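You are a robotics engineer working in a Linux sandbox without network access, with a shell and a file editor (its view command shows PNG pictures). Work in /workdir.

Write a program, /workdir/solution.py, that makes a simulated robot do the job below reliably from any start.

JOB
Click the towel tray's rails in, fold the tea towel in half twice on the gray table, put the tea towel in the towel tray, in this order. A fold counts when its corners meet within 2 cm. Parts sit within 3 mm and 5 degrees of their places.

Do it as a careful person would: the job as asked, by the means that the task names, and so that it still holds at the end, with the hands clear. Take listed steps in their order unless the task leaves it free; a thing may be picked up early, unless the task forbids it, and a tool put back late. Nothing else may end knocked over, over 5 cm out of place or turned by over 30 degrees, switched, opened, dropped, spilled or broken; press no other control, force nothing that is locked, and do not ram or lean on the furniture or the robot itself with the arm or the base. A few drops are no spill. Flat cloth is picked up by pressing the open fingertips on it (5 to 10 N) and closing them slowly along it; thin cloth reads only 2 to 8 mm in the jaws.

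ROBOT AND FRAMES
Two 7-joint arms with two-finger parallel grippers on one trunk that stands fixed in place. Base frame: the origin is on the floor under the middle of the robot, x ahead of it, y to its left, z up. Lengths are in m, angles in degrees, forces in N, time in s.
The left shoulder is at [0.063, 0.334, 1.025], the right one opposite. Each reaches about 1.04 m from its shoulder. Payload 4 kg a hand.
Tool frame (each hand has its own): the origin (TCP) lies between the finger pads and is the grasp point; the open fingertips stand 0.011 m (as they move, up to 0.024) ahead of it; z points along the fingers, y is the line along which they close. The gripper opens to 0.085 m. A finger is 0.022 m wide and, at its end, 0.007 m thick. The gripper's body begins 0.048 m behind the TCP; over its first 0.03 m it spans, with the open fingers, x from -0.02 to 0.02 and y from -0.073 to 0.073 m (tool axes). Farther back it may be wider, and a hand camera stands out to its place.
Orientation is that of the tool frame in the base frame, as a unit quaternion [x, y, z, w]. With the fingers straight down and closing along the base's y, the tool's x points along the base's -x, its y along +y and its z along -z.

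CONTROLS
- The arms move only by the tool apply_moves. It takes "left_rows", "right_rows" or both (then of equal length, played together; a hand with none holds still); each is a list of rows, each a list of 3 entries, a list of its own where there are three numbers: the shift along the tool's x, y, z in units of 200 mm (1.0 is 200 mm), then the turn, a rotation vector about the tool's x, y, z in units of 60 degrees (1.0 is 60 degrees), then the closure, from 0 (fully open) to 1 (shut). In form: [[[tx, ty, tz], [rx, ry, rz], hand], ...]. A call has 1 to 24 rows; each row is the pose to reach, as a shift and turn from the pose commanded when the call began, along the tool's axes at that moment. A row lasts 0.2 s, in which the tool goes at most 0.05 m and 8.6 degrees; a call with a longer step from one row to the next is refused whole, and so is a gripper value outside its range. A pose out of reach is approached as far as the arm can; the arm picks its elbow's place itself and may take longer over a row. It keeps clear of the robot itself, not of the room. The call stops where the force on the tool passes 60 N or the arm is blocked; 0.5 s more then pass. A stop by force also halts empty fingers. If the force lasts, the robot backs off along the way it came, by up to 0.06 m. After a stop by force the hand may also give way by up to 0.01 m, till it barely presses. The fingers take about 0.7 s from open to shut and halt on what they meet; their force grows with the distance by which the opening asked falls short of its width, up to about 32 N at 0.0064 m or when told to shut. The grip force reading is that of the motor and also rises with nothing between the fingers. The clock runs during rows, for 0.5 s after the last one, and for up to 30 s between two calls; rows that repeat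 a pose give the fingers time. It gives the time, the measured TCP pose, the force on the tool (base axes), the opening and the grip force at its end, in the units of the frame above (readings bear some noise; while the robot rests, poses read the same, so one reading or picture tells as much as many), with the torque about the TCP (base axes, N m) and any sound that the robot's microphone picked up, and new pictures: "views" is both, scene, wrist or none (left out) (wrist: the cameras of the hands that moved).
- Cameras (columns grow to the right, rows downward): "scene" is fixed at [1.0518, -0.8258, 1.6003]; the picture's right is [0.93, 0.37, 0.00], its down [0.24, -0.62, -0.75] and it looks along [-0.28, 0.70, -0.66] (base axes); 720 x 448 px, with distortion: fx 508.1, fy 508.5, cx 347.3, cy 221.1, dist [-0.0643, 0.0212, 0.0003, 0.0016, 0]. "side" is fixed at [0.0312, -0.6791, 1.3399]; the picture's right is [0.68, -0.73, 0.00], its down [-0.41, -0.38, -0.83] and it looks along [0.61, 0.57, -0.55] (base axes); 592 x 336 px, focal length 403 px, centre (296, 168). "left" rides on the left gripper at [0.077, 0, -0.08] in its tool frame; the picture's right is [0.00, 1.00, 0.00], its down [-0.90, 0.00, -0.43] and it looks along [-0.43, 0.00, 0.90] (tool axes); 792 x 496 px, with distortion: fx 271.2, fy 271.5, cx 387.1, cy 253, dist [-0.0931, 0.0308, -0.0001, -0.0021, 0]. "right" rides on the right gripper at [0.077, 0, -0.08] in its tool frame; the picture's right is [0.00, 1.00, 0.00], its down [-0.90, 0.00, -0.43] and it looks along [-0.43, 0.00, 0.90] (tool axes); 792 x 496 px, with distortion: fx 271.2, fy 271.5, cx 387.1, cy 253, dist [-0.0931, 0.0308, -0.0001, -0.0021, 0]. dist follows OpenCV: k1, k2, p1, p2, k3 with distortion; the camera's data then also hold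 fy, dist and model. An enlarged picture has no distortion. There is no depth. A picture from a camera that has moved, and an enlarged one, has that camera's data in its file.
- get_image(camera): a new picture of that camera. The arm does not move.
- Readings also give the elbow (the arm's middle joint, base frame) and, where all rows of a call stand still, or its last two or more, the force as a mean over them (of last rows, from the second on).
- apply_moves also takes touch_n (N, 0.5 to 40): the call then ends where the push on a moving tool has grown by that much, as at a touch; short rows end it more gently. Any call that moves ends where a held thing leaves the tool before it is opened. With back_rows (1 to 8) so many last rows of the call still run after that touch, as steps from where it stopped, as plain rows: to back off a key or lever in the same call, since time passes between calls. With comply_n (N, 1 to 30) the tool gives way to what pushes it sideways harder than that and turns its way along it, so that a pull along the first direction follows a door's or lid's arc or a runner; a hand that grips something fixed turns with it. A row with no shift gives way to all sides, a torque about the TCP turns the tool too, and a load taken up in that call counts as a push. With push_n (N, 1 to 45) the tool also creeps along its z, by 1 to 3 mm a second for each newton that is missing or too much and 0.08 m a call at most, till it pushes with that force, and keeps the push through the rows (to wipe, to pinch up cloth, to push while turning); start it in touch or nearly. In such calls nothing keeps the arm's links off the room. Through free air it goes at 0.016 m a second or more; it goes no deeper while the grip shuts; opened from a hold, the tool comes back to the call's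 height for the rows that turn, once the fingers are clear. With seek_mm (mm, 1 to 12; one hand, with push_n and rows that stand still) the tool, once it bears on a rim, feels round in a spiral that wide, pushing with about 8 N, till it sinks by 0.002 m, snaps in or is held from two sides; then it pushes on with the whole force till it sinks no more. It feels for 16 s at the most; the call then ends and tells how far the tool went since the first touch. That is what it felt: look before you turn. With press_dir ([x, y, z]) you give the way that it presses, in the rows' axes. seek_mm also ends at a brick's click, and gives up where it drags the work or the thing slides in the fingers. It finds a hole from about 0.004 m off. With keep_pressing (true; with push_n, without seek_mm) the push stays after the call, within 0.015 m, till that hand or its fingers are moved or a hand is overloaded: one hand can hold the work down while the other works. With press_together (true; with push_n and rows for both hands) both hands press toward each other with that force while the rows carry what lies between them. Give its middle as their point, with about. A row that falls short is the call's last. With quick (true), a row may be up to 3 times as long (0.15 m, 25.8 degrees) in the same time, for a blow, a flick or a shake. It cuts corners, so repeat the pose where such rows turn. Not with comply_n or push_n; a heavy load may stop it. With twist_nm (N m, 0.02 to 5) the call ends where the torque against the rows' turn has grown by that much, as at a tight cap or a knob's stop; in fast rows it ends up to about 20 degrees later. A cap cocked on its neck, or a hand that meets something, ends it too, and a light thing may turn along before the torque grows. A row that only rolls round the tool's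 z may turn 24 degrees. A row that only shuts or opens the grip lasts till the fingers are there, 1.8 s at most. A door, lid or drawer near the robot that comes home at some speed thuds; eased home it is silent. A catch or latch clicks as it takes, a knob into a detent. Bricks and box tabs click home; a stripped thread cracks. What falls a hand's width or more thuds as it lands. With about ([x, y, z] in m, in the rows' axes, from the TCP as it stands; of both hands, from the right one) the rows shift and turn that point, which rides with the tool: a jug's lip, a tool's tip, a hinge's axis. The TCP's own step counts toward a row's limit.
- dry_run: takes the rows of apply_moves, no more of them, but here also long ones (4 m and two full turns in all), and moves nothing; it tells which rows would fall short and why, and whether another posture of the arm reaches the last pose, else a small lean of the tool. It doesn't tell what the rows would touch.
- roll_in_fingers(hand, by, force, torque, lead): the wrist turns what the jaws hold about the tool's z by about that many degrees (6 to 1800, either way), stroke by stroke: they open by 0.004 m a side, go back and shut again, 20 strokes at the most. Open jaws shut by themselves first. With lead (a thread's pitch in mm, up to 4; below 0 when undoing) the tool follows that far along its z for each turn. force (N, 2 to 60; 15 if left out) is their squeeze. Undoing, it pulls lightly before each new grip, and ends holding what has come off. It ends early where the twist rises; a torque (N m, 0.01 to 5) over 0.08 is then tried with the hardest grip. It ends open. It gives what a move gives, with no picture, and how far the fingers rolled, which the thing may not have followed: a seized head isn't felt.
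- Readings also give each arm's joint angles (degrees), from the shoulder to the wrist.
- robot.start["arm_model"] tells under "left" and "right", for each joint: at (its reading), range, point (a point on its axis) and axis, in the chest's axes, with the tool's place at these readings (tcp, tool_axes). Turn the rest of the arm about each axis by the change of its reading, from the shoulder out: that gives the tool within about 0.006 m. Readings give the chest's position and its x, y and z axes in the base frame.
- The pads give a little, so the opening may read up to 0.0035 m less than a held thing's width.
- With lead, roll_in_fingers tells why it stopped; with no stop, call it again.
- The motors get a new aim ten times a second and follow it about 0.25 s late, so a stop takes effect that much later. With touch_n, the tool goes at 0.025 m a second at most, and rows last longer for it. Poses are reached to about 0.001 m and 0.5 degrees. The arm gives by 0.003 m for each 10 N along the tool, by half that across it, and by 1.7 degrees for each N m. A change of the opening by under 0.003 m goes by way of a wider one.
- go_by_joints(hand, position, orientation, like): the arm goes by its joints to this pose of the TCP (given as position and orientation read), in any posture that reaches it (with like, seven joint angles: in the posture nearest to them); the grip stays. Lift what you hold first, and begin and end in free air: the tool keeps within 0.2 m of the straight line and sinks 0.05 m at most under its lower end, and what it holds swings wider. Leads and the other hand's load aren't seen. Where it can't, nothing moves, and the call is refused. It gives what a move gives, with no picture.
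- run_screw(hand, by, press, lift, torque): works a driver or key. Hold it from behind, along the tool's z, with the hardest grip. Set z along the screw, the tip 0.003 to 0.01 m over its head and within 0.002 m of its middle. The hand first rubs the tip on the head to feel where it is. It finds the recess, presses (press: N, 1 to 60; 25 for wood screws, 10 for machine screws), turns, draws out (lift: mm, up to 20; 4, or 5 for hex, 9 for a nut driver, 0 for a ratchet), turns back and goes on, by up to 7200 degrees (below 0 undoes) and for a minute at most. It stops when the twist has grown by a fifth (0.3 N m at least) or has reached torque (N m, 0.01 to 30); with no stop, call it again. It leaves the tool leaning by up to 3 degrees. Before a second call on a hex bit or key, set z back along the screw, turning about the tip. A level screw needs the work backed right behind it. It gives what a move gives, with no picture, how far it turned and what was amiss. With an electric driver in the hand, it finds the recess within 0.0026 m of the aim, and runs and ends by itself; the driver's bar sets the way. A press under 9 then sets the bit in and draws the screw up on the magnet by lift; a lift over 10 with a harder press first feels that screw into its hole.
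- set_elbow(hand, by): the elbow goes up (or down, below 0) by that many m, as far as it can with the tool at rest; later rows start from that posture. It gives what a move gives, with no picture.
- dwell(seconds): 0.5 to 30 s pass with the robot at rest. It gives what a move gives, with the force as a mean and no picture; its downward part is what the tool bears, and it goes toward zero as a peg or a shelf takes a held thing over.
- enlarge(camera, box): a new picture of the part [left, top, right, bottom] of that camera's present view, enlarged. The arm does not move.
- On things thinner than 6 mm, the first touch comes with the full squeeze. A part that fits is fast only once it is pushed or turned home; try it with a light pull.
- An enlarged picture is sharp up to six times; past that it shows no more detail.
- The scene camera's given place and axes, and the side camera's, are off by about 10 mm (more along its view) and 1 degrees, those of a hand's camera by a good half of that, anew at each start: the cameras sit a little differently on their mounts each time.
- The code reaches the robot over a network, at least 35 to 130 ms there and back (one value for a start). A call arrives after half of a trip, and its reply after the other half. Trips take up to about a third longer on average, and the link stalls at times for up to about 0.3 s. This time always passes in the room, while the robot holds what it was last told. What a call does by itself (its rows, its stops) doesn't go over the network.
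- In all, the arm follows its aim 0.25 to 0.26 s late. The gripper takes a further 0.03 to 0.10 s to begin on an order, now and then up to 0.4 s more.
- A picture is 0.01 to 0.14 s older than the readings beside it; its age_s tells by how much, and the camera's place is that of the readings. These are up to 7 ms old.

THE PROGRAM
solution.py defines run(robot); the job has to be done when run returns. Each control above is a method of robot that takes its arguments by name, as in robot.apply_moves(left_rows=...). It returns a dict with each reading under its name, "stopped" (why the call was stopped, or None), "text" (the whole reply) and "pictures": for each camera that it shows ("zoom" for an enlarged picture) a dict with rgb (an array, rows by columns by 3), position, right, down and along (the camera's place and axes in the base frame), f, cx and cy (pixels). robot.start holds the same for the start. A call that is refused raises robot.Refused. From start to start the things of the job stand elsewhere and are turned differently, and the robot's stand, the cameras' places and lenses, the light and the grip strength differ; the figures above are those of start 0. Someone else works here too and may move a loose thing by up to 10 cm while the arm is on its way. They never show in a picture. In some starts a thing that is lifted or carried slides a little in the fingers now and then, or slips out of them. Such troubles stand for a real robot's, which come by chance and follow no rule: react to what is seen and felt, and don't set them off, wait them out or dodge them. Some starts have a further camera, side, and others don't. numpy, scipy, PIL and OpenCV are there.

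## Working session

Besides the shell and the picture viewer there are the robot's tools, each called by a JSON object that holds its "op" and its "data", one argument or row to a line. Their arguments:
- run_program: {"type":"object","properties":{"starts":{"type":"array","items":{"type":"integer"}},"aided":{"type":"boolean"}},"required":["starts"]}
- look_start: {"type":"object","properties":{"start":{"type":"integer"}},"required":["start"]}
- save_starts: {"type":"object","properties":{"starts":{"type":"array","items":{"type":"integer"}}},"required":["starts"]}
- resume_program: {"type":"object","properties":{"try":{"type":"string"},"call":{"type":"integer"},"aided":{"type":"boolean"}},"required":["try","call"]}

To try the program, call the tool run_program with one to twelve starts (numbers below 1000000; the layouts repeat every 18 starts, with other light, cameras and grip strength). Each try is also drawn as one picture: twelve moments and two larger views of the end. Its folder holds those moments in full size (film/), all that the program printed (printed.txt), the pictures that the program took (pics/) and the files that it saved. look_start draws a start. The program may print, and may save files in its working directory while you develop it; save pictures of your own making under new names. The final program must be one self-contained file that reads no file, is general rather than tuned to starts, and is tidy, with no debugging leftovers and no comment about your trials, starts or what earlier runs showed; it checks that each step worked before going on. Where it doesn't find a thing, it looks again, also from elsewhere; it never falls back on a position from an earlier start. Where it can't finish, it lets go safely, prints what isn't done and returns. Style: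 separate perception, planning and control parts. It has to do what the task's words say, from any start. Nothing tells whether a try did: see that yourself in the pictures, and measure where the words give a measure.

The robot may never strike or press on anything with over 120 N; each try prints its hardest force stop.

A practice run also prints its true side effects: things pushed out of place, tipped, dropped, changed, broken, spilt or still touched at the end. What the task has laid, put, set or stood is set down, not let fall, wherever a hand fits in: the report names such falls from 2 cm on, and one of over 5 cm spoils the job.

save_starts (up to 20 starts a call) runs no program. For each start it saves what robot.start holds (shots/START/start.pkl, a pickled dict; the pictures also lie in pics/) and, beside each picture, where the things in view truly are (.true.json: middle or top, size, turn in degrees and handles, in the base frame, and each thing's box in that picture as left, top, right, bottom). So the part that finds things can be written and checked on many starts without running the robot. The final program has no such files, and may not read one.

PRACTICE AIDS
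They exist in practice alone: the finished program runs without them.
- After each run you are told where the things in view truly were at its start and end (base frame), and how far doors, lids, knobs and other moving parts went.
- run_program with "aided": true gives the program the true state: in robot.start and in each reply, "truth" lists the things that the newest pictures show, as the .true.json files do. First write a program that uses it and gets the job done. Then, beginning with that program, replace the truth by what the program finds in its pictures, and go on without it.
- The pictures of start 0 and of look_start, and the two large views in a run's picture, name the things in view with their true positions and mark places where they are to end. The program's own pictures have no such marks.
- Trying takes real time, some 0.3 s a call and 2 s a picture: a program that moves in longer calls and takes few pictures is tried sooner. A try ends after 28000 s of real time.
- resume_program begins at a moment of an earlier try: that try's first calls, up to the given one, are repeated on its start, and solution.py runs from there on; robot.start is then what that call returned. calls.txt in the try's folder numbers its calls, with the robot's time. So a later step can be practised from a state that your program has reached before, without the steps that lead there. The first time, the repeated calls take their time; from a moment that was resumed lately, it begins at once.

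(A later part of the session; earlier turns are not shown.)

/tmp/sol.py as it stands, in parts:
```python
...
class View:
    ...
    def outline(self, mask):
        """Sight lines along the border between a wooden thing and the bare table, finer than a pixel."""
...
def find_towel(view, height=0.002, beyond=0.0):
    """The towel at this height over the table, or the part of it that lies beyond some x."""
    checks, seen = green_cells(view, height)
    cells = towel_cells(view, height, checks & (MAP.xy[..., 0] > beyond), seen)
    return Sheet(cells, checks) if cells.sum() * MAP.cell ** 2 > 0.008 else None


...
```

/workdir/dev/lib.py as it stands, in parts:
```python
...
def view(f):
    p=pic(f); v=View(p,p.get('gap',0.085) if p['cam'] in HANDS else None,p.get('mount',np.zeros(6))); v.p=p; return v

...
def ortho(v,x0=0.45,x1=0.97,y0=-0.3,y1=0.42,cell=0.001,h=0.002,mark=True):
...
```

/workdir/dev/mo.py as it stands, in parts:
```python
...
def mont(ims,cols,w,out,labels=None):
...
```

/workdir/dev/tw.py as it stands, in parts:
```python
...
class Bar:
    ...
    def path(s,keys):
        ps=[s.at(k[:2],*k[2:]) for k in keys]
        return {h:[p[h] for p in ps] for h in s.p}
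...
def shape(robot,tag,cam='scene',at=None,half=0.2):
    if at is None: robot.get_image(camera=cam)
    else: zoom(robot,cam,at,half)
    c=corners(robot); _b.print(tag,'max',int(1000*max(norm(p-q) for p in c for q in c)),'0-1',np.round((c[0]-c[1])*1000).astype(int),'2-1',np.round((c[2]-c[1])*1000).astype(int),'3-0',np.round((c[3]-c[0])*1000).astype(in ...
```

View /workdir/v/m.png

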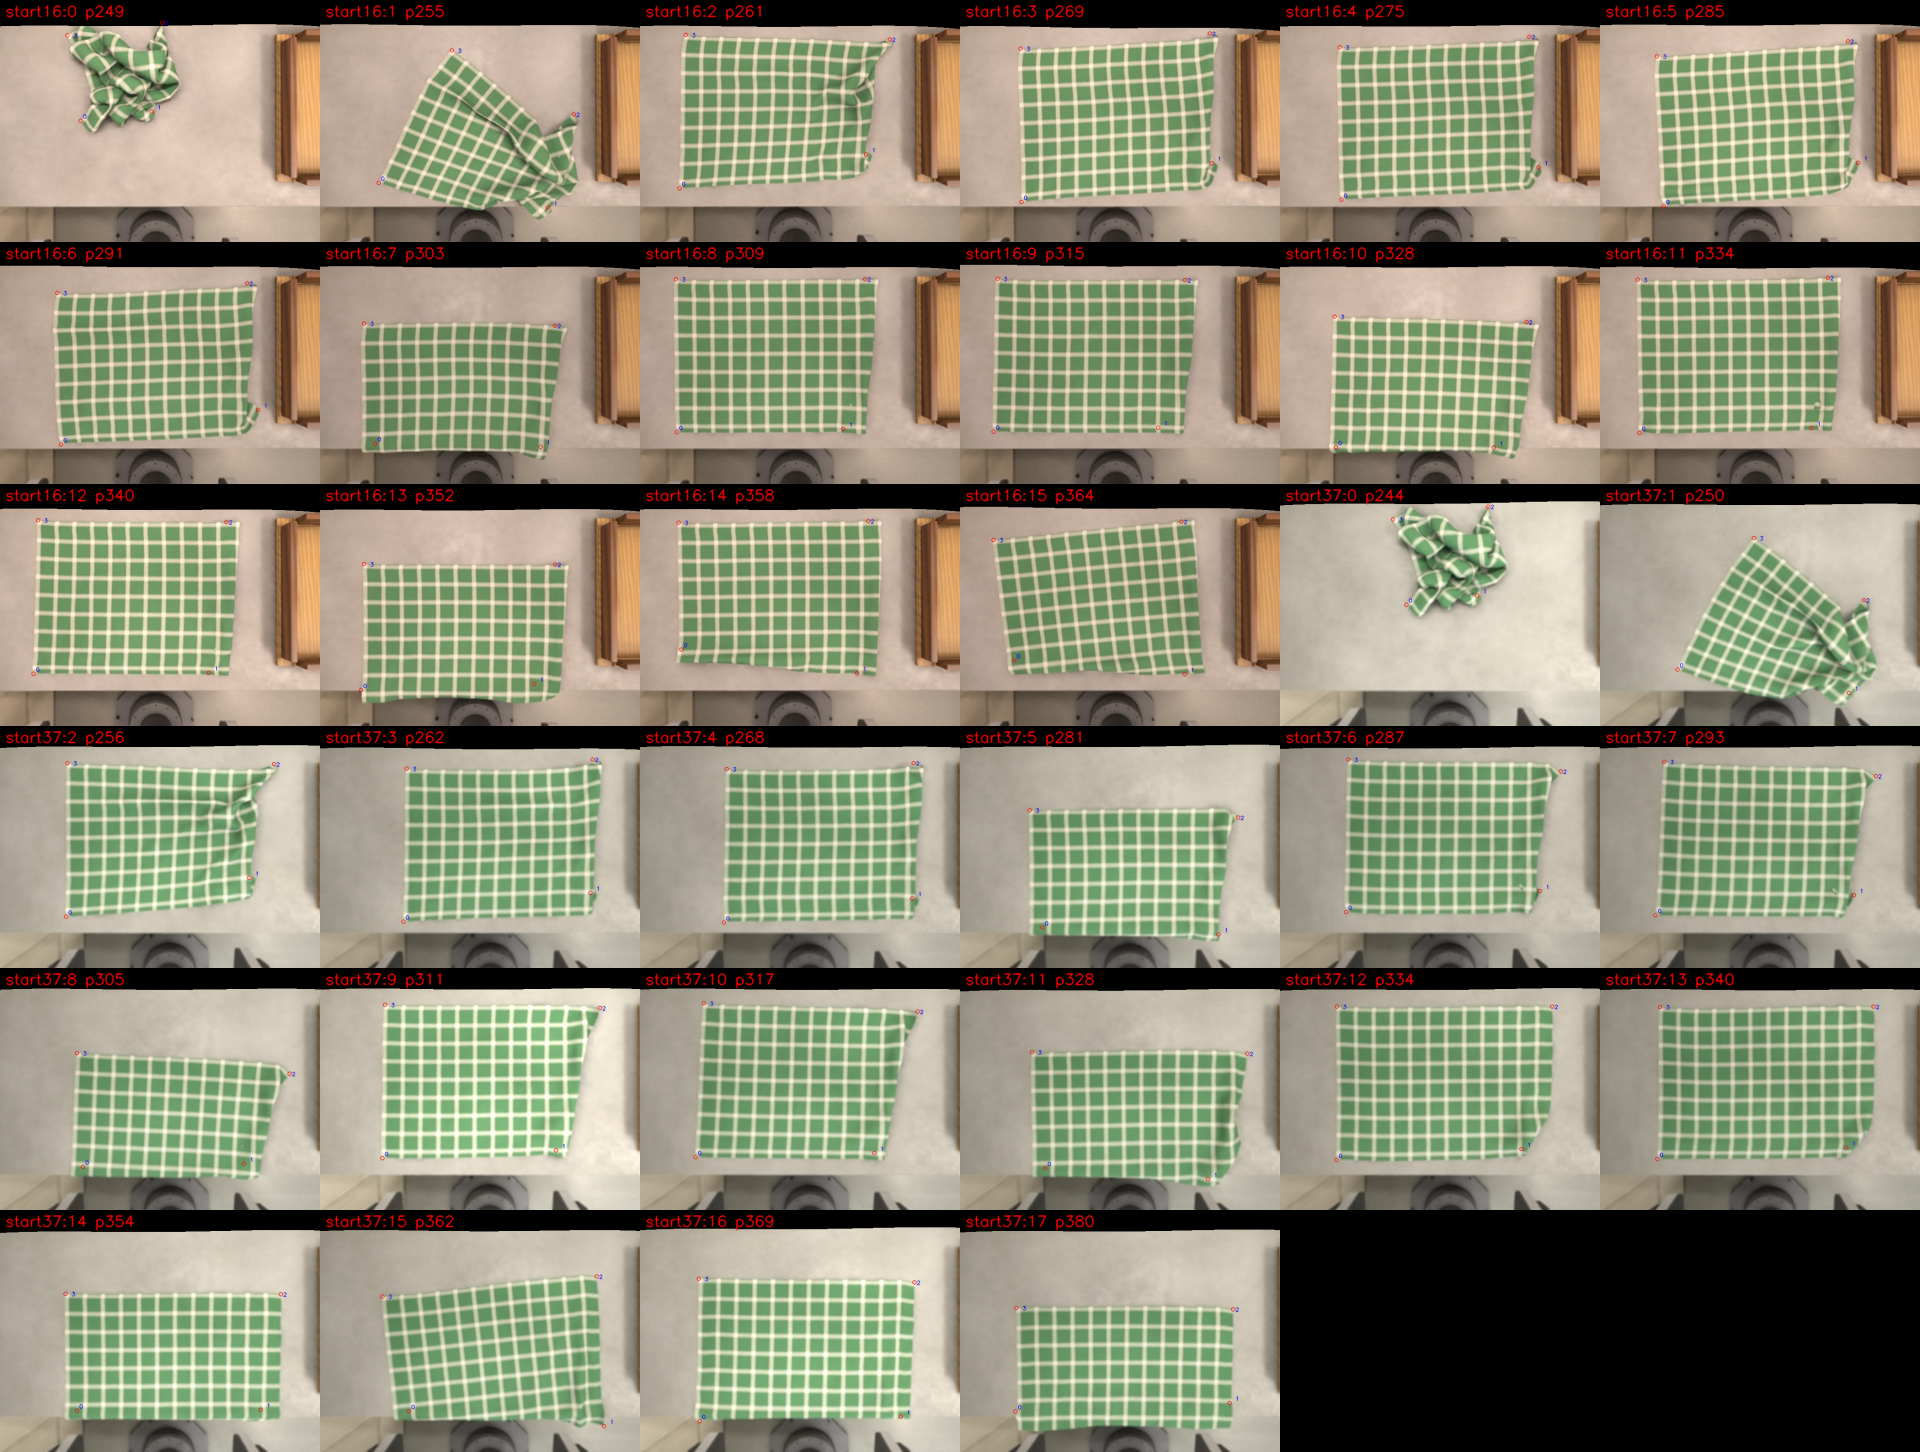

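```bash
cd /workdir && for s in 0 7 14 16 37; do grep -B3 -m1 "^sheet" runs/081_start$s/log.txt | grep -o "^[0-9]* t=[0-9/]*" | tail -1; grep -o "^[0-9]* t=[0-9/]*" runs/081_start$s/log.txt | tail -1; done; nproc; ./lg 081_start15 . 190 | sed -n 48,100p
```

```text
249 t=486/450
403 t=931/1555
245 t=448/414
385 t=828/1355
312 t=552/542
496 t=1039/1815
248 t=484/436
375 t=846/1270
243 t=439/445
521 t=1231/2449
2
47 t=97/102  R [0.7189,-0.1822,0.8235] F[-0.8,-0.2,0.9] g0.0342 
48 t=99/102  R [0.7182,-0.1825,0.8125] F[0.5,0.4,0.1] g0.0342 
49 t=100/103  R [0.7208,-0.1816,0.8126] F[0.3,-0.2,-0.1] g0.0342 
50 t=100/104  R [0.7193,-0.1824,0.8142] F[0.2,0.6,-0.4] g0.0342 
51 t=103/106 {'touch_n': 4} R [0.7188,-0.1824,0.7786] F[-0.4,-0.6,-0.5] g0.0342 
52 t=104/106  R [0.7191,-0.1824,0.7791] F[-0.3,-0.3,0.3] g0.0342 
53 t=105/107  R [0.7192,-0.1822,0.7778] F[-0.2,0.1,-0.6] g0.0342 
54 t=106/107  R [0.7205,-0.1823,0.7782] F[0.2,-0.2,0.7] g0.0342 
55 t=108/109  R [0.7202,-0.1826,0.7777] F[0.5,-0.9,-0.6] g0.0117 
56 t=111/112  R [0.5584,-0.4006,0.8129] F[0.5,1.1,1.8] g0.0002 
## Rails: a rail slipped out of the fingers; looking again.
57 t=112/114  R [0.5592,-0.402,0.813] F[0.0,-1.2,2.3] g0.0248 
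58 t=116/115  R [0.5789,-0.4206,1.0389] F[0.1,0.6,1.3] g0.0248 
59 t=119/117  R [0.6512,-0.4014,0.918] F[0.6,-0.7,-0.6] g0.0847 
60 get_image right 
61 t=122/120  R [0.6316,-0.2022,0.9699] F[0.0,0.4,-0.5] g0.0847 
62 get_image right 
63 t=125/123  R [0.5788,-0.4227,1.0379] F[0.4,-0.9,0.2] g0.0847 
64 t=128/125  L [0.4813,0.0584,0.9705] F[0.3,0.1,-0.3] g0.085 
65 get_image left 
66 t=130/127  L [0.6313,0.0015,0.971] F[0.0,0.0,0.6] g0.085 
67 get_image left 
68 t=134/131  L [0.6315,0.1984,0.9705] F[-0.3,-0.2,0.8] g0.085 
69 get_image left 
70 t=136/134  L [0.632,0.3694,0.969] F[-0.1,-0.7,0.9] g0.085 
71 get_image left 
SURVEY Table(front=np.float64(0.496),left=np.float64(0.43800000000000017)) tray [ 0.711  -0.4007] -0.0 set() stand (0.762,0.352,5,0.28) (0.678,0.437,-10,0.28) (0.656,0.217,-24,0.2) stray (0.
72 t=141/142  L [0.5804,0.3297,1.04] F[-0.1,-0.3,0.1] g0.085 
73 t=143/145  R [0.6311,-0.4216,0.9182] F[0.6,0.1,0.6] g0.0847 
74 get_image right 
75 t=146/149  R [0.5354,-0.3914,0.9193] F[0.7,0.7,-0.7] g0.0847 
76 get_image right 
77 t=148/153  R [0.4406,-0.3604,0.9196] F[-0.4,0.8,0.3] g0.0847 
78 get_image right 
79 t=150/156  R [0.3336,-0.3534,0.9168] F[-0.6,-0.1,-0.4] g0.0847 ['right hand out of reach,approached as far as the arm can: row 4 (row 4: joint 4 at its end (1 is at the shoulder); short b
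## Rails: a pose was out of reach; looking again.
80 t=152/158  R [0.5815,-0.4194,1.04] F[0.2,0.1,-0.1] g0.0847 
81 t=155/160  R [0.6534,-0.402,0.9202] F[0.0,0.2,0.9] g0.0847 
82 get_image right 
83 t=158/164  R [0.633,-0.2005,0.97] F[0.1,-0.7,0.7] g0.0847 
84 get_image right 
85 t=161/167  R [0.5811,-0.4201,1.0403] F[0.0,0.6,0.7] g0.0847 
86 t=164/169  L [0.482,0.059,0.9703] F[0.8,-0.3,-0.4] g0.085 
87 get_image left 
88 t=167/172  L [0.6335,0.0004,0.9718] F[-0.6,0.2,-0.3] g0.085 
89 get_image left 
90 t=170/175  L [0.6311,0.1991,0.9711] F[-0.8,0.1,0.2] g0.085 
91 get_image left 
92 t=173/178  L [0.6306,0.3703,0.97] F[-0.4,-0.9,0.6] g0.085 
93 get_image left 
SURVEY Table(front=np.float64(0.496),left=np.float64(0.43800000000000017)) tray [ 0.711  -0.4006] -0.0 set() stand (0.762,0.352,5,0.28) (0.678,0.437,-10,0.28) (0.656,0.217,-24,0.2) stray (0.
94 t=177/184  L [0.5804,0.3302,1.0396] F[0.1,-0.4,0.1] g0.085 
95 t=179/185  L [0.5796,0.3301,1.0398] F[-0.9,0.3,0.4] g0.085 
```

```bash
cd /workdir && cat src/72_rails.py
```

```text
class RailHandling:
    """Takes, carries, turns over and sets down one rail at a time."""

    def __init__(self, bench):
        self.bench, self.arms = bench, bench.arms
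        self.grip = self.rail = None
        self.upper_edge = np.zeros(2)

    def holding(self):
        return self.grip is not None and self.arms.gap(self.grip.hand) > RAIL_THICKNESS - 0.005

    def grips(self, hand, rail, **options):
        return rail_grips(hand, rail, [self.bench.tray, *self.bench.rails_besides(rail)], self.bench.table, **options)

    def _hand_for(self, rail):
        """The nearer hand, unless only the other one can take the rail."""
        return min(HANDS, key=lambda hand: (not self.grips(hand, rail), norm(rail.xy - SHOULDER[hand][:2])))

    def inspect(self, hand, rail):
        """Measure a standing rail from close above, just before taking it."""
        bench = self.bench
        yaw = next((grip.yaw for grip in self.grips(hand, rail)), 0.0)
        view = bench.view_from(hand, viewing_pose(hand, rail.xy, 0.05 + 0.75 * rail.length, bench.table, yaw))
        measured, quality = fit_outline([view], [view.outline(view.dark_wood)], rail, lambda box: [box], 0.009)
        if quality < 0.6 or wood_along(view, measured) < 0.85:
            raise Trouble("a rail is not where it was seen")
        bench.forget(rail)
        return measured

    def pick(self, grip, rail):
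        arms, hand, pose = self.arms, grip.hand, grip.pick_pose(rail)
        arms.grip([hand], grip.opening)
        self.bench.travel({hand: pose.raised(0.045)})
        self.bench.mind_the_wall([hand])
        arms.place(hand, pose.raised(0.035))
        if arms.try_move({hand: [pose]}, step=0.005, touch_n=4):
            arms.place(hand, pose)
        elif norm(arms.pose(hand).position - pose.position) < 0.006:
            arms.move({hand: [arms.pose(hand).raised(0.003)]})
        else:
            arms.rise([hand])
            raise Trouble("the fingers met something on the way down to a rail")
        arms.grip([hand], 0.0, rows=5)
        self.grip, self.rail = grip, rail_at(rail.xy, rail.yaw, rail.length, standing=arms.gap(hand) < RAIL_HEIGHT - 0.003)
        if not self.holding():
            self.bench.missed = rail
            raise Trouble("the fingers missed a rail")

    def carry(self, goal, hover):
        """Carry the held rail, as low as the things on the way allow, to just over its goal."""
        arms, hand = self.arms, self.grip.hand
        start = arms.aim[hand]
        lift = carrying_lift(start, goal, self.rail.length, self.bench.heights())
        level = self.grip.pose(replace(self.rail, foot=lift)).position[2]
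        lifted, over = (drawn_in(hand, pose.raised(max(level - pose.position[2], 0))) for pose in (start, goal.raised(hover)))
        clear = lifted.moved([0, min(0, self.bench.table.wall - 0.18 - lifted.position[1]), 0])
        arms.move({hand: [lifted, *swing(hand, drawn_in(hand, clear), over)]}, step=0.035, rest=1)
        if not self.holding():
            raise Trouble("a rail slipped out of the fingers")
        self.bench.mind_the_wall([hand])
        arms.move({hand: [goal.raised(hover)]}, step=0.005, touch_n=5)
        arms.place(hand, goal.raised(hover))

    def release(self):
        hand = self.grip.hand
        self.arms.grip([hand], max(self.arms.gap(hand), RAIL_THICKNESS) + 0.02, rows=4)
        self.grip = None
        self.arms.rise([hand], 0.045)

    def _resting(self, grips, rail):
        """One of these grips, a free place for the rail, and the pose that stands it there."""
        places = resting_places(rail.length, self.bench.heights() > 0, self.bench.table, rail.xy)
        for grip, place in itertools.product(grips, places):
            for goal in grip.poses_at(replace(rail, xy=place.xy, yaw=place.yaw), self.bench.table):
                return grip, place, goal
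        raise Trouble("no hand can bring a rail to a free place")

    def _lower_and_release(self, depth):
        hand = self.grip.hand
        self.arms.try_move({hand: [self.arms.aim[hand].raised(-depth)]}, step=0.004, touch_n=4)
        self.release()

    def stand_aside(self):
        _, place, goal = self._resting([self.grip], self.rail)
        self.carry(goal, 0.025)
        self._lower_and_release(0.035)
        self.bench.rails.append(place)
        return place

    def fetch(self, rail):
        """Stand a rail where the right hand can take it squarely."""
        hand = self._hand_for(rail)
        self.bench.park(other_hand(hand))
        rail = self.inspect(hand, rail)
        if not self.grips(hand, rail):
            self._draw_free(hand, rail)
            raise Trouble("a rail was hemmed in")
        self.pick(self._resting(self.grips(hand, rail)[:20], rail)[0], rail)
        return self.stand_aside()

    def retrieve(self, rail):
        """Stand a fallen rail on edge again, or else draw it to where it can be taken."""
        hand = self._hand_for(rail)
        grips = self.grips(hand, rail) + self.grips(other_hand(hand), rail)
        if not grips:
            self._draw_free(hand, rail)
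            return
        grip = min(grips, key=lambda grip: edge_turned_up(grip) @ self.upper_edge < 0)
        self.bench.park(other_hand(grip.hand))
        self.pick(grip, rail)
        if not stands(self.rail):
            self._hand_over()
        self.upper_edge = np.zeros(2)
        self.stand_aside()

    def tip_over(self, rail):
        """Lay a rail that stands upside down on its side, so that it can be taken up the right way."""
        arms, bench = self.arms, self.bench
        side = roomier_side(rail, bench.heights(), bench.table)
        for grip in self.grips("right", rail)[:1]:
            pose = grip.pick_pose(rail).raised(0.012)
            bench.travel({"right": pose.raised(0.03)}, opening=0.04)
            arms.try_move({"right": [pose, pose.moved(np.append(0.034 * side, 0))]}, step=0.005, touch_n=6)
            arms.rise(["right"])
            self.upper_edge = -side

    def _draw_free(self, hand, rail):
        bench = self.bench
        stroke = rail.xy, rail.xy + freeing_shift(rail, [bench.tray, *bench.rails_besides(rail)], bench.table)
        attitudes = sorted(stroke_attitudes(hand, stroke, bench.table), key=lambda entry: entry[0])
        if not attitudes:
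            raise Trouble("no hand can get at a rail")
        bench.drag({hand: (*stroke, attitudes[0][-1])}, step=0.005, height=rail.top + 0.005)

    def _hand_over(self):
        arms, giver = self.arms, self.grip
        upright, taker, poses = handover(giver, self.rail, self.bench.heights(), self.bench.table)
        self.carry(poses[giver.hand], 0.0)
        free_hand = taker
        try:
            arms.place(taker.hand, poses[taker.hand].backed(0.1), poses[taker.hand].backed(0.035), opening=taker.opening)
            arms.move({taker.hand: [poses[taker.hand]]}, step=0.005, touch_n=5)
            arms.grip([taker.hand], 0.0, rows=6)
            if abs(arms.gap(taker.hand) - RAIL_THICKNESS) > 0.005:
                raise Trouble("the second hand missed a rail")
            self.grip, self.rail, free_hand = taker, upright, giver
        finally:
            hand = free_hand.hand
            arms.grip([hand], 0.056, rows=3)
            arms.move({hand: [arms.aim[hand].backed(0.07), parking_pose(hand)]})

    def let_go(self):
        """Stand a rail that is still held on a free place, or else right where it is, and take the hands away."""
        with suppress(Trouble):
            if self.holding():
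                self.stand_aside()
        with suppress(Trouble):
            if self.holding():
                self._lower_and_release(self.arms.aim[self.grip.hand].position[2] - TABLE_Z - TIP)
        self.grip = None
        self.bench.clear_hands()


class TrayAssembly:
    """Clicks the four rails into the tray. The right hand fits them; the left one fetches those out of its reach."""

    ATTEMPTS = 50

    def __init__(self, bench):
        self.bench, self.arms, self.hands = bench, bench.arms, RailHandling(bench)
        self.slid = np.zeros(2)
        self.doubtful_lengths = set()
        self.clicks = self.arms.clicks

    def run(self):
        bench = self.bench
        for _ in range(self.ATTEMPTS):
            try:
                bench.survey()
                if bench.strays:
                    self._recover_stray()
                    if len(bench.rails + bench.fitted) < 4:
                        continue
                for index in sorted({0, 1, 2, 3} - bench.filled_seats):
                    self._fit(index)
                bench.locate_tray()
                self._slide_tray(-self.slid)
                self._check_seats()
                return
            except Trouble as trouble:
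                print(f"Rails: {trouble}; looking again.")
                self.hands.let_go()
        raise Trouble(f"only {len(bench.filled_seats)} of the 4 rails are in")

    def _check_seats(self):
        bench = self.bench
        view = bench.locate_tray()
        lost = {index for index in bench.filled_seats if wood_along(view, seats(bench.tray)[index]) < 0.3}
        bench.filled_seats -= lost
        if lost:
            raise Trouble("a rail is no longer in its slot")

    def _recover_stray(self):
        """Deal with the uppermost of the rails that do not stand on the table."""
        bench = self.bench
        bench.measure_strays()
        rail = max(bench.strays, key=lambda rail: rail.foot)
        bench.forget(rail)
        self.doubtful_lengths.add(rail.length)
        for index, seat in enumerate(seats(bench.tray)):
            if stands(rail) and norm(rail.xy - seat.xy) < 0.011 and abs(wrap(rail.yaw - seat.yaw, 180)) < 4:
                self.hands.pick(rail_grips("right", seat, [], bench.table)[0], seat)
                self._press_home(index)
                return
        self.hands.retrieve(rail)

    def _fitting_grip(self, rail, seat):
        """A grip of the right hand that can take the rail straight to its seat, if there is one."""
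        return next((grip for grip in self.hands.grips("right", rail, shifts=[0])
                     if abs(grip.lean) <= 20 and not grip.roll and grip.poses_at(seat, self.bench.table)), None)

    def _fit(self, index):
        bench, hands = self.bench, self.hands
        bench.park("left")
        self._check_seats()
        if bench.filled_seats:
            self._slide_tray(shift_into_reach(seats(bench.tray)[index]))
        fitting = [rail for rail in bench.rails if rail.length == seats(bench.tray)[index].length]
        if not fitting:
            raise Trouble("a rail was not found")
        rail = min(fitting, key=lambda rail: rail.xy[1])
        if self._fitting_grip(rail, seats(bench.tray)[index]) is None:
            rail = hands.fetch(rail)
        bench.park("left")
        bench.locate_tray()
        seat = seats(bench.tray)[index]
        rail = hands.inspect("right", rail)
        grip = self._fitting_grip(rail, seat)
        if grip is None:
            raise Trouble("a rail stands out of reach")
        hands.pick(grip, rail)
        goal = grip.poses_at(seat, bench.table)[0]
        hands.carry(goal, 0.016)
        self.arms.try_move({"right": [goal]}, step=0.002, touch_n=3)
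        self._press_home(index)

    def _press_home(self, index):
        """Feel the held rail into the slot under it, and press till it clicks."""
        arms, bench, hands = self.arms, self.bench, self.hands
        tray, touch = bench.tray, arms.pose("right").position[2]
        if arms.clicks == self.clicks and hands.holding():
            arms.press("right", 16, rows=6, seek_mm=4)
        if arms.clicks > self.clicks:
            bench.filled_seats.add(index)
            self._ease_off()
            return
        sank = arms.pose("right").position[2] < max(touch - 0.004, hands.grip.pose(seats(tray)[index]).position[2] + 0.002)
        if sank and hands.holding():
            rail = hands.stand_aside()
            bench.locate_tray()
            if norm(bench.tray.xy - tray.xy) < 0.012 and rail.length in self.doubtful_lengths:
                hands.tip_over(rail)
                raise Trouble("a rail went in without a click, and is being turned over")
            self.doubtful_lengths.add(rail.length)
        raise Trouble("a rail did not click in")

    def _ease_off(self):
        self.clicks = self.arms.clicks
        self.arms.try_move({"right": [self.arms.pose("right")]})
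        self.hands.release()

    def _slide_tray(self, shift):
        """Slide the tray over the table by its nearest rail, and press that rail home once more."""
        arms, bench = self.arms, self.bench
        if norm(shift) < 0.005:
            return
        handle = min(bench.fitted, key=lambda seat: seat.xy[0])
        self.hands.pick(rail_grips("right", handle, [], bench.table)[0], handle)
        start = arms.aim["right"]
        arms.try_move({"right": [start.moved(np.append(shift, 0))]}, step=0.005, touch_n=12)
        arms.press("right", 14, rows=4)
        shift = (arms.pose("right").position - start.position)[:2]
        self.slid += shift
        bench.tray = replace(bench.tray, xy=bench.tray.xy + shift)
        self._ease_off()
```

```bash
cd /workdir && ./lg 081_start7 . 150 | awk '/^347 /,0' | cut -c1-150; for s in 0 10 12 13 14 37 45 52; do echo -n "$s: "; awk '/^sheet 2/{n++} n==2' runs/081_start$s/log.txt | grep -o "R \[0.4[0-9]*, [-0-9.]*, 0.7[2-5][0-9]*\] F[^g]*g0.0[01][0-9]*" | sed 's/.*g//' | tr '\n' ' '; echo; done
```

```text
347 get_image left towel [[0.74,0.159,0.743],[0.73,0.165,0.748],[0.73,0.16,0.748],[0.736,0.158,0.741]] open 0.27 top 0.761 
sheet 2 [[0.492,0.163],[0.498,-0.01],[0.74,-0.012],[0.738,0.167]] [0.174 0.179 0.243 0.246 0.304 0.299] rag 0.005
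348 t=741/1008  L [0.5778,0.3309,1.0391] F[0.0,-0.5,-0.1] g0.0853 
349 t=746/1012  R [0.5098,0.0707,0.8759] F[0.1,0.2,0.2] g0.0505 
350 t=750/1015  R [0.4666,0.0733,0.7587] F[0.8,-0.4,-0.8] g0.0505 
351 t=750/1015  R [0.4646,0.0737,0.7609] F[-0.1,0.4,0.1] g0.0505 
352 t=751/1016  R [0.4649,0.0736,0.7603] F[0.6,-0.1,0.8] g0.0505 
353 t=754/1019  L [0.6339,0.0779,0.8154] F[-0.1,0.1,-0.5] g0.0805 
354 t=756/1021  L [0.6336,0.0785,0.7592] F[-0.3,-0.2,0.5] g0.0805 
355 t=757/1026 {'push_n': 5.5} L [0.6342,0.0777,0.7558] F[-0.5,1.1,5.3] g0.0808 
356 t=760/1036 {'push_n': 5.5} L [0.5829,0.0777,0.756] F[1.0,-0.4,6.0] g0.0811 
357 t=761/1041  L [0.5797,0.0783,0.8018] F[-0.9,-0.1,0.5] g0.0805 
358 t=763/1049  R [0.4643,0.0705,0.7357] F[-0.3,0.4,-0.1] g0.012 
359 t=765/1058  R [0.4644,0.0729,0.7603] F[-0.1,-0.1,-0.4] g0.0507 
360 t=768/1065  L [0.6332,0.0759,0.8146] F[0.4,-0.6,0.4] g0.0805 
361 t=769/1073  L [0.6324,0.0768,0.7592] F[-0.6,0.0,0.1] g0.0805 
362 t=770/1081 {'push_n': 5.5} L [0.6334,0.0765,0.756] F[-0.3,0.6,5.4] g0.0808 
363 t=772/1088 {'push_n': 5.5} L [0.6274,0.0768,0.756] F[2.1,-0.1,4.8] g0.0812 
364 t=773/1096  L [0.6243,0.0772,0.8018] F[-0.9,-0.3,-0.5] g0.0805 
365 t=775/1112  R [0.4646,0.0701,0.7355] F[-0.6,0.0,1.8] g0.006 
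366 t=777/1126  R [0.4646,0.0736,0.7602] F[0.0,-0.2,-0.4] g0.0505 
367 t=779/1138  L [0.6314,0.0763,0.8146] F[-1.2,-0.3,-0.3] g0.0805 
368 t=781/1146  L [0.6314,0.0761,0.7589] F[1.0,0.4,0.1] g0.0805 
369 t=782/1150 {'push_n': 5.5} L [0.6328,0.0753,0.7561] F[-1.1,0.5,5.3] g0.081 
370 t=784/1155 {'push_n': 5.5} L [0.6262,0.0758,0.7562] F[1.2,-0.1,5.4] g0.081 
371 t=785/1159  L [0.6238,0.0755,0.8023] F[0.1,0.6,0.1] g0.0805 
372 t=787/1167  R [0.4651,0.0709,0.7358] F[-0.2,-0.4,2.1] g0.005 
373 t=790/1183  L [0.5801,0.3293,1.041] F[0.1,-0.6,-0.4] g0.0805 
374 t=795/1220  R [0.4467,-0.0857,1.007] F[-0.3,0.4,-0.7] g0.0038 
375 t=800/1251  R [0.4474,-0.4535,1.0056] F[0.3,0.6,-0.2] g0.0038 
376 t=805/1265  L [0.624,-0.1604,0.9945] F[-0.6,0.5,-0.4] g0.0853 
377 get_image left towel [[0.447,-0.377,0.771],[0.457,-0.367,0.797],[0.466,-0.366,0.801],[0.444,-0.378,0.775]] open 0.05 top 1.023 
378 t=809/1280  L [0.58,0.3297,1.0413] F[-0.7,0.9,-0.5] g0.0853 
379 t=814/1305  R [0.5983,-0.4492,0.8517] F[0.3,1.0,-0.1] g0.0038 
380 t=817/1327  R [0.7782,-0.4508,0.7813] F[-2.0,0.1,5.0] g0.0046 
381 t=820/1341  R [0.7779,-0.4518,0.7818] F[-1.1,0.9,0.7] g0.0277 
382 t=821/1348  R [0.793,-0.45,0.8384] F[0.9,-0.1,0.0] g0.0279 
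383 t=826/1352  L [0.58,0.3294,1.0411] F[-0.1,0.0,-0.2] g0.0853 | R [0.6542,-0.4439,0.9839] F[0.6,-0.3,-0.2] g0.0848 
384 get_image right towel [[0.586,-0.367,0.75],[0.613,-0.365,0.751],[0.614,-0.366,0.75],[0.589,-0.368,0.752]] open 0.27 top 0.772 
sheet 2 [[0.592,-0.371],[0.589,-0.531],[0.835,-0.527],[0.83,-0.363]] [0.16  0.165 0.246 0.238 0.289 0.294] rag 0.003
## Done: the rails are clicked in and the towel lies in the tray,folded twice.
385 t=828/1355  R [0.5805,-0.4203,1.0383] F[-0.5,-0.3,-0.4] g0.0848 
0: 
10: 
12: 
13: 
14: 
37: 
45: 
52: 
```

```bash
cd /workdir && for s in 0 10 12 13 14 37 45 52; do echo -n "$s: "; awk '/^sheet 2/{n++} n==2' runs/081_start$s/log.txt | grep -o "R \[0.[47][0-9]*,[-0-9.]*,[0-9.]*\] F[^g]*g0.0[01][0-9]*" | sed 's/.*g//' | tr '\n' ' '; awk '/^sheet 2/{n++} n==2' runs/081_start$s/log.txt | grep -m1 -o "towel.*" | sed 's/, /,/g'; done; ./pk 4 480 081_start7:340 081_start7:377 081_start7:384 081_start45:472 081_start10:344 081_start10:354 081_start10:364 081_start13:374 081_start13:383 081_start13:393 081_start17:323 081_start17:341
```

```text
0: 0.0048 0.0045 0.0045 0.0045 towel [[0.435,-0.277,0.775],[0.462,-0.274,0.777],[0.469,-0.27,0.787],[0.429,-0.278,0.776]] open 0.04 top 1.014 
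10: 0.0043 0.0039 0.0039 0.0044 towel [[0.426,-0.287,0.783],[0.457,-0.276,0.781],[0.456,-0.27,0.788],[0.422,-0.287,0.785]] open 0.04 top 1.023 
12: 0.0085 0.0048 0.0043 0.0043 0.0043 towel [[0.431,-0.338,0.783],[0.457,-0.326,0.789],[0.456,-0.314,0.791],[0.424,-0.338,0.788]] open 0.05 top 1.026 
13: 0.0046 0.0037 0.0037 0.0037 towel [[0.424,-0.282,0.795],[0.466,-0.285,0.792],[0.472,-0.277,0.779],[0.422,-0.284,0.799]] open 0.04 top 1.024 
14: 0.0053 0.0069 0.0043 0.004 0.004 0.004 towel [[0.436,-0.276,0.794],[0.453,-0.272,0.795],[0.463,-0.266,0.802],[0.432,-0.28,0.794]] open 0.05 top 1.029 
37: 0.0053 0.004 0.0036 0.0036 0.0036 towel [[0.428,-0.391,0.786],[0.461,-0.376,0.789],[0.471,-0.369,0.793],[0.419,-0.39,0.787]] open 0.04 top 1.025 
45: 0.0118 0.0132 0.0133 0.0126 0.0126 0.0126 towel [[0.44,-0.402,0.787],[0.469,-0.383,0.792],[0.475,-0.372,0.796],[0.439,-0.411,0.779]] open 0.06 top 1.021 
52: 0.0073 0.0076 0.0049 0.0041 0.0041 0.0046 towel [[0.438,-0.267,0.788],[0.457,-0.262,0.791],[0.453,-0.259,0.796],[0.425,-0.273,0.789]] open 0.05 top 1.027 Traceback (most recent call last):
  File "/workdir/./pk", line 7, in <module>
    r,n=a.split(':'); f=glob.glob(f'/workdir/runs/{r}/p{int(n):03d}_*.pkl')[0]; v=view(f); s=find_towel(v); x,y=s.middle
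                                                                                                                ^^^^^^^^
AttributeError: 'NoneType' object has no attribute 'middle'
```

View /workdir/v/m.png

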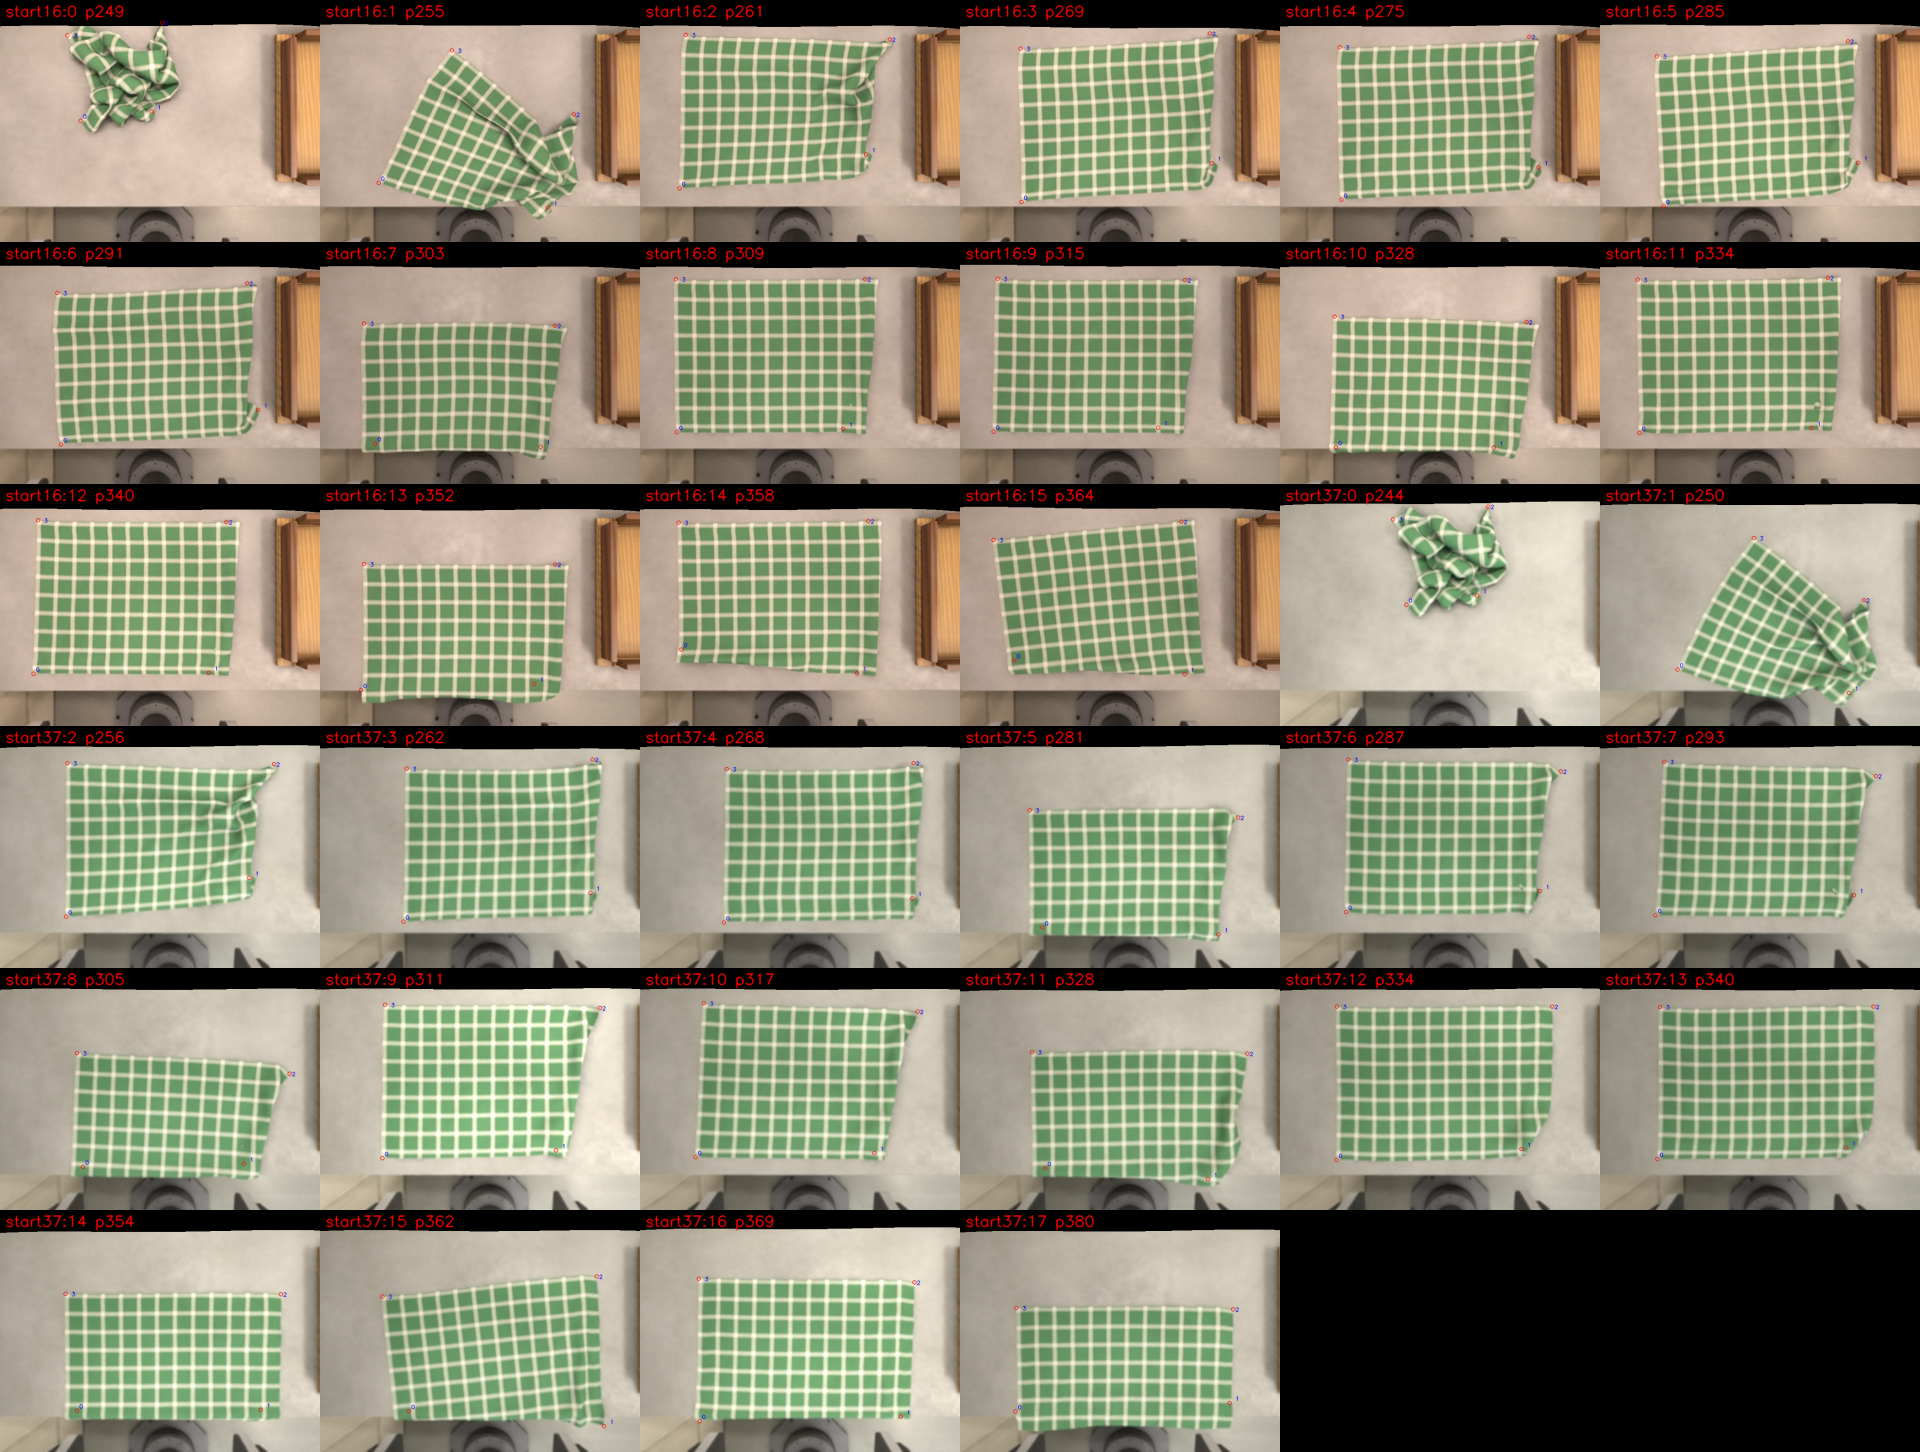

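```bash
cd /workdir && cat > ok <<'E'
#!/usr/bin/env python
# ok cols width RUN:num ... : ortho view with detected outline
import sys; sys.path.insert(0,'/workdir/dev')
from lib import *
ims=[];names=[]
for a in sys.argv[3:]:
    r,ns=a.split(':')
    for n in ns.split(','):
        v=view(glob.glob(f'/workdir/runs/{r}/p{int(n):03d}_*.pkl')[0]); s=find_towel(v)
        lo,hi=s.outline.min(0)-0.04,s.outline.max(0)+0.04; c=(lo+hi)/2; h=(hi-lo).max()/2; w=max((hi-lo)[1]/2,h*0.55)
        im=ortho(v,c[0]-h,c[0]+h,c[1]-w,c[1]+w).copy(); H,W=im.shape[:2]
        for p in s.outline: cv2.circle(im,(int((c[1]+w-p[1])/2/w*W),int((c[0]+h-p[0])/2/h*H)),1,(255,0,255),-1)
        ims.append(im); names.append(f'{r[4:]}:{n}')
mo.mont(ims,int(sys.argv[1]),int(sys.argv[2]),'/workdir/v/m.png',names)
E
chmod +x ok; ./ok 6 310 081_start10:344,354,364 081_start13:374,383,393 081_start17:323,333,341 081_start0:350 081_start45:405 081_start52:374 && for s in 10 13 17; do ./lg 081_start$s "^sheet 1\|open 0.[45]" 170 | tail -8; done
```

```text
sheet 1 [[0.537,0.315],[0.547,-0.163],[0.718,-0.159],[0.708,0.319]] [0.479 0.478 0.171 0.171 0.507 0.509] rag 0.006
344 get_image left towel [[0.939,0.123,0.743],[0.476,0.123,0.734],[0.472,0.12,0.732],[0.938,0.123,0.741]] open 0.5 top 0.755 
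sheet 1 [[0.486,0.126],[0.482,-0.045],[0.935,-0.042],[0.944,0.13]] [0.171 0.172 0.453 0.458 0.48  0.494] rag 0.014
354 get_image left towel [[0.935,0.114,0.743],[0.478,0.122,0.721],[0.479,0.12,0.714],[0.934,0.114,0.741]] open 0.49 top 0.75 
sheet 1 [[0.475,0.127],[0.489,-0.047],[0.93,-0.054],[0.939,0.121]] [0.175 0.175 0.442 0.464 0.49  0.481] rag 0.008
364 get_image left towel [[0.93,0.115,0.743],[0.476,0.122,0.714],[0.478,0.121,0.708],[0.929,0.115,0.741]] open 0.49 top 0.747 
sheet 1 [[0.488,0.124],[0.491,-0.045],[0.929,-0.055],[0.931,0.121]] [0.169 0.176 0.438 0.443 0.476 0.47 ] rag 0.009
371 get_image left towel [[0.93,0.115,0.743],[0.462,0.116,0.746],[0.472,0.12,0.744],[0.929,0.115,0.741]] open 0.49 top 0.756 
sheet 1 [[0.543,0.31],[0.549,-0.162],[0.72,-0.162],[0.715,0.311]] [0.472 0.474 0.171 0.172 0.504 0.501] rag 0.007
374 get_image left towel [[0.945,0.122,0.743],[0.482,0.12,0.726],[0.481,0.117,0.723],[0.944,0.118,0.741]] open 0.51 top 0.748 
sheet 1 [[0.483,0.127],[0.479,-0.046],[0.941,-0.048],[0.947,0.124]] [0.173 0.172 0.463 0.464 0.491 0.498] rag 0.006
383 get_image left towel [[0.939,0.12,0.743],[0.487,0.121,0.718],[0.487,0.119,0.713],[0.938,0.116,0.741]] open 0.5 top 0.747 
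sheet 1 [[0.484,0.13],[0.487,-0.046],[0.935,-0.05],[0.941,0.122]] [0.176 0.172 0.449 0.457 0.486 0.484] rag 0.006
393 get_image left towel [[0.932,0.119,0.743],[0.486,0.121,0.713],[0.487,0.119,0.708],[0.931,0.115,0.741]] open 0.48 top 0.748 
sheet 1 [[0.481,0.13],[0.492,-0.045],[0.93,-0.049],[0.933,0.123]] [0.175 0.172 0.439 0.452 0.484 0.472] rag 0.006
400 get_image left towel [[0.932,0.119,0.743],[0.483,0.117,0.74],[0.494,0.118,0.723],[0.93,0.115,0.741]] open 0.49 top 0.752 
sheet 1 [[0.548,0.322],[0.544,-0.146],[0.716,-0.156],[0.718,0.315]] [0.468 0.472 0.172 0.171 0.507 0.493] rag 0.013
323 get_image left towel [[0.931,0.106,0.76],[0.478,0.095,0.731],[0.477,0.09,0.717],[0.928,0.103,0.753]] open 0.49 top 0.78 
sheet 1 [[0.471,0.102],[0.477,-0.072],[0.914,-0.062],[0.944,0.109]] [0.174 0.174 0.437 0.472 0.472 0.5  ] rag 0.034
333 get_image left towel [[0.931,0.091,0.76],[0.476,0.095,0.727],[0.48,0.092,0.713],[0.928,0.089,0.754]] open 0.48 top 0.769 
sheet 1 [[0.468,0.102],[0.487,-0.071],[0.927,-0.079],[0.944,0.095]] [0.174 0.175 0.441 0.476 0.493 0.487] rag 0.010
341 get_image left towel [[0.926,0.091,0.751],[0.479,0.094,0.711],[0.484,0.09,0.7],[0.922,0.09,0.746]] open 0.47 top 0.763 
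sheet 1 [[0.48,0.1],[0.487,-0.073],[0.923,-0.078],[0.929,0.095]] [0.173 0.173 0.435 0.449 0.478 0.472] rag 0.008
348 get_image left towel [[0.925,0.092,0.749],[0.457,0.083,0.743],[0.487,0.085,0.696],[0.921,0.09,0.744]] open 0.48 top 0.762 
```

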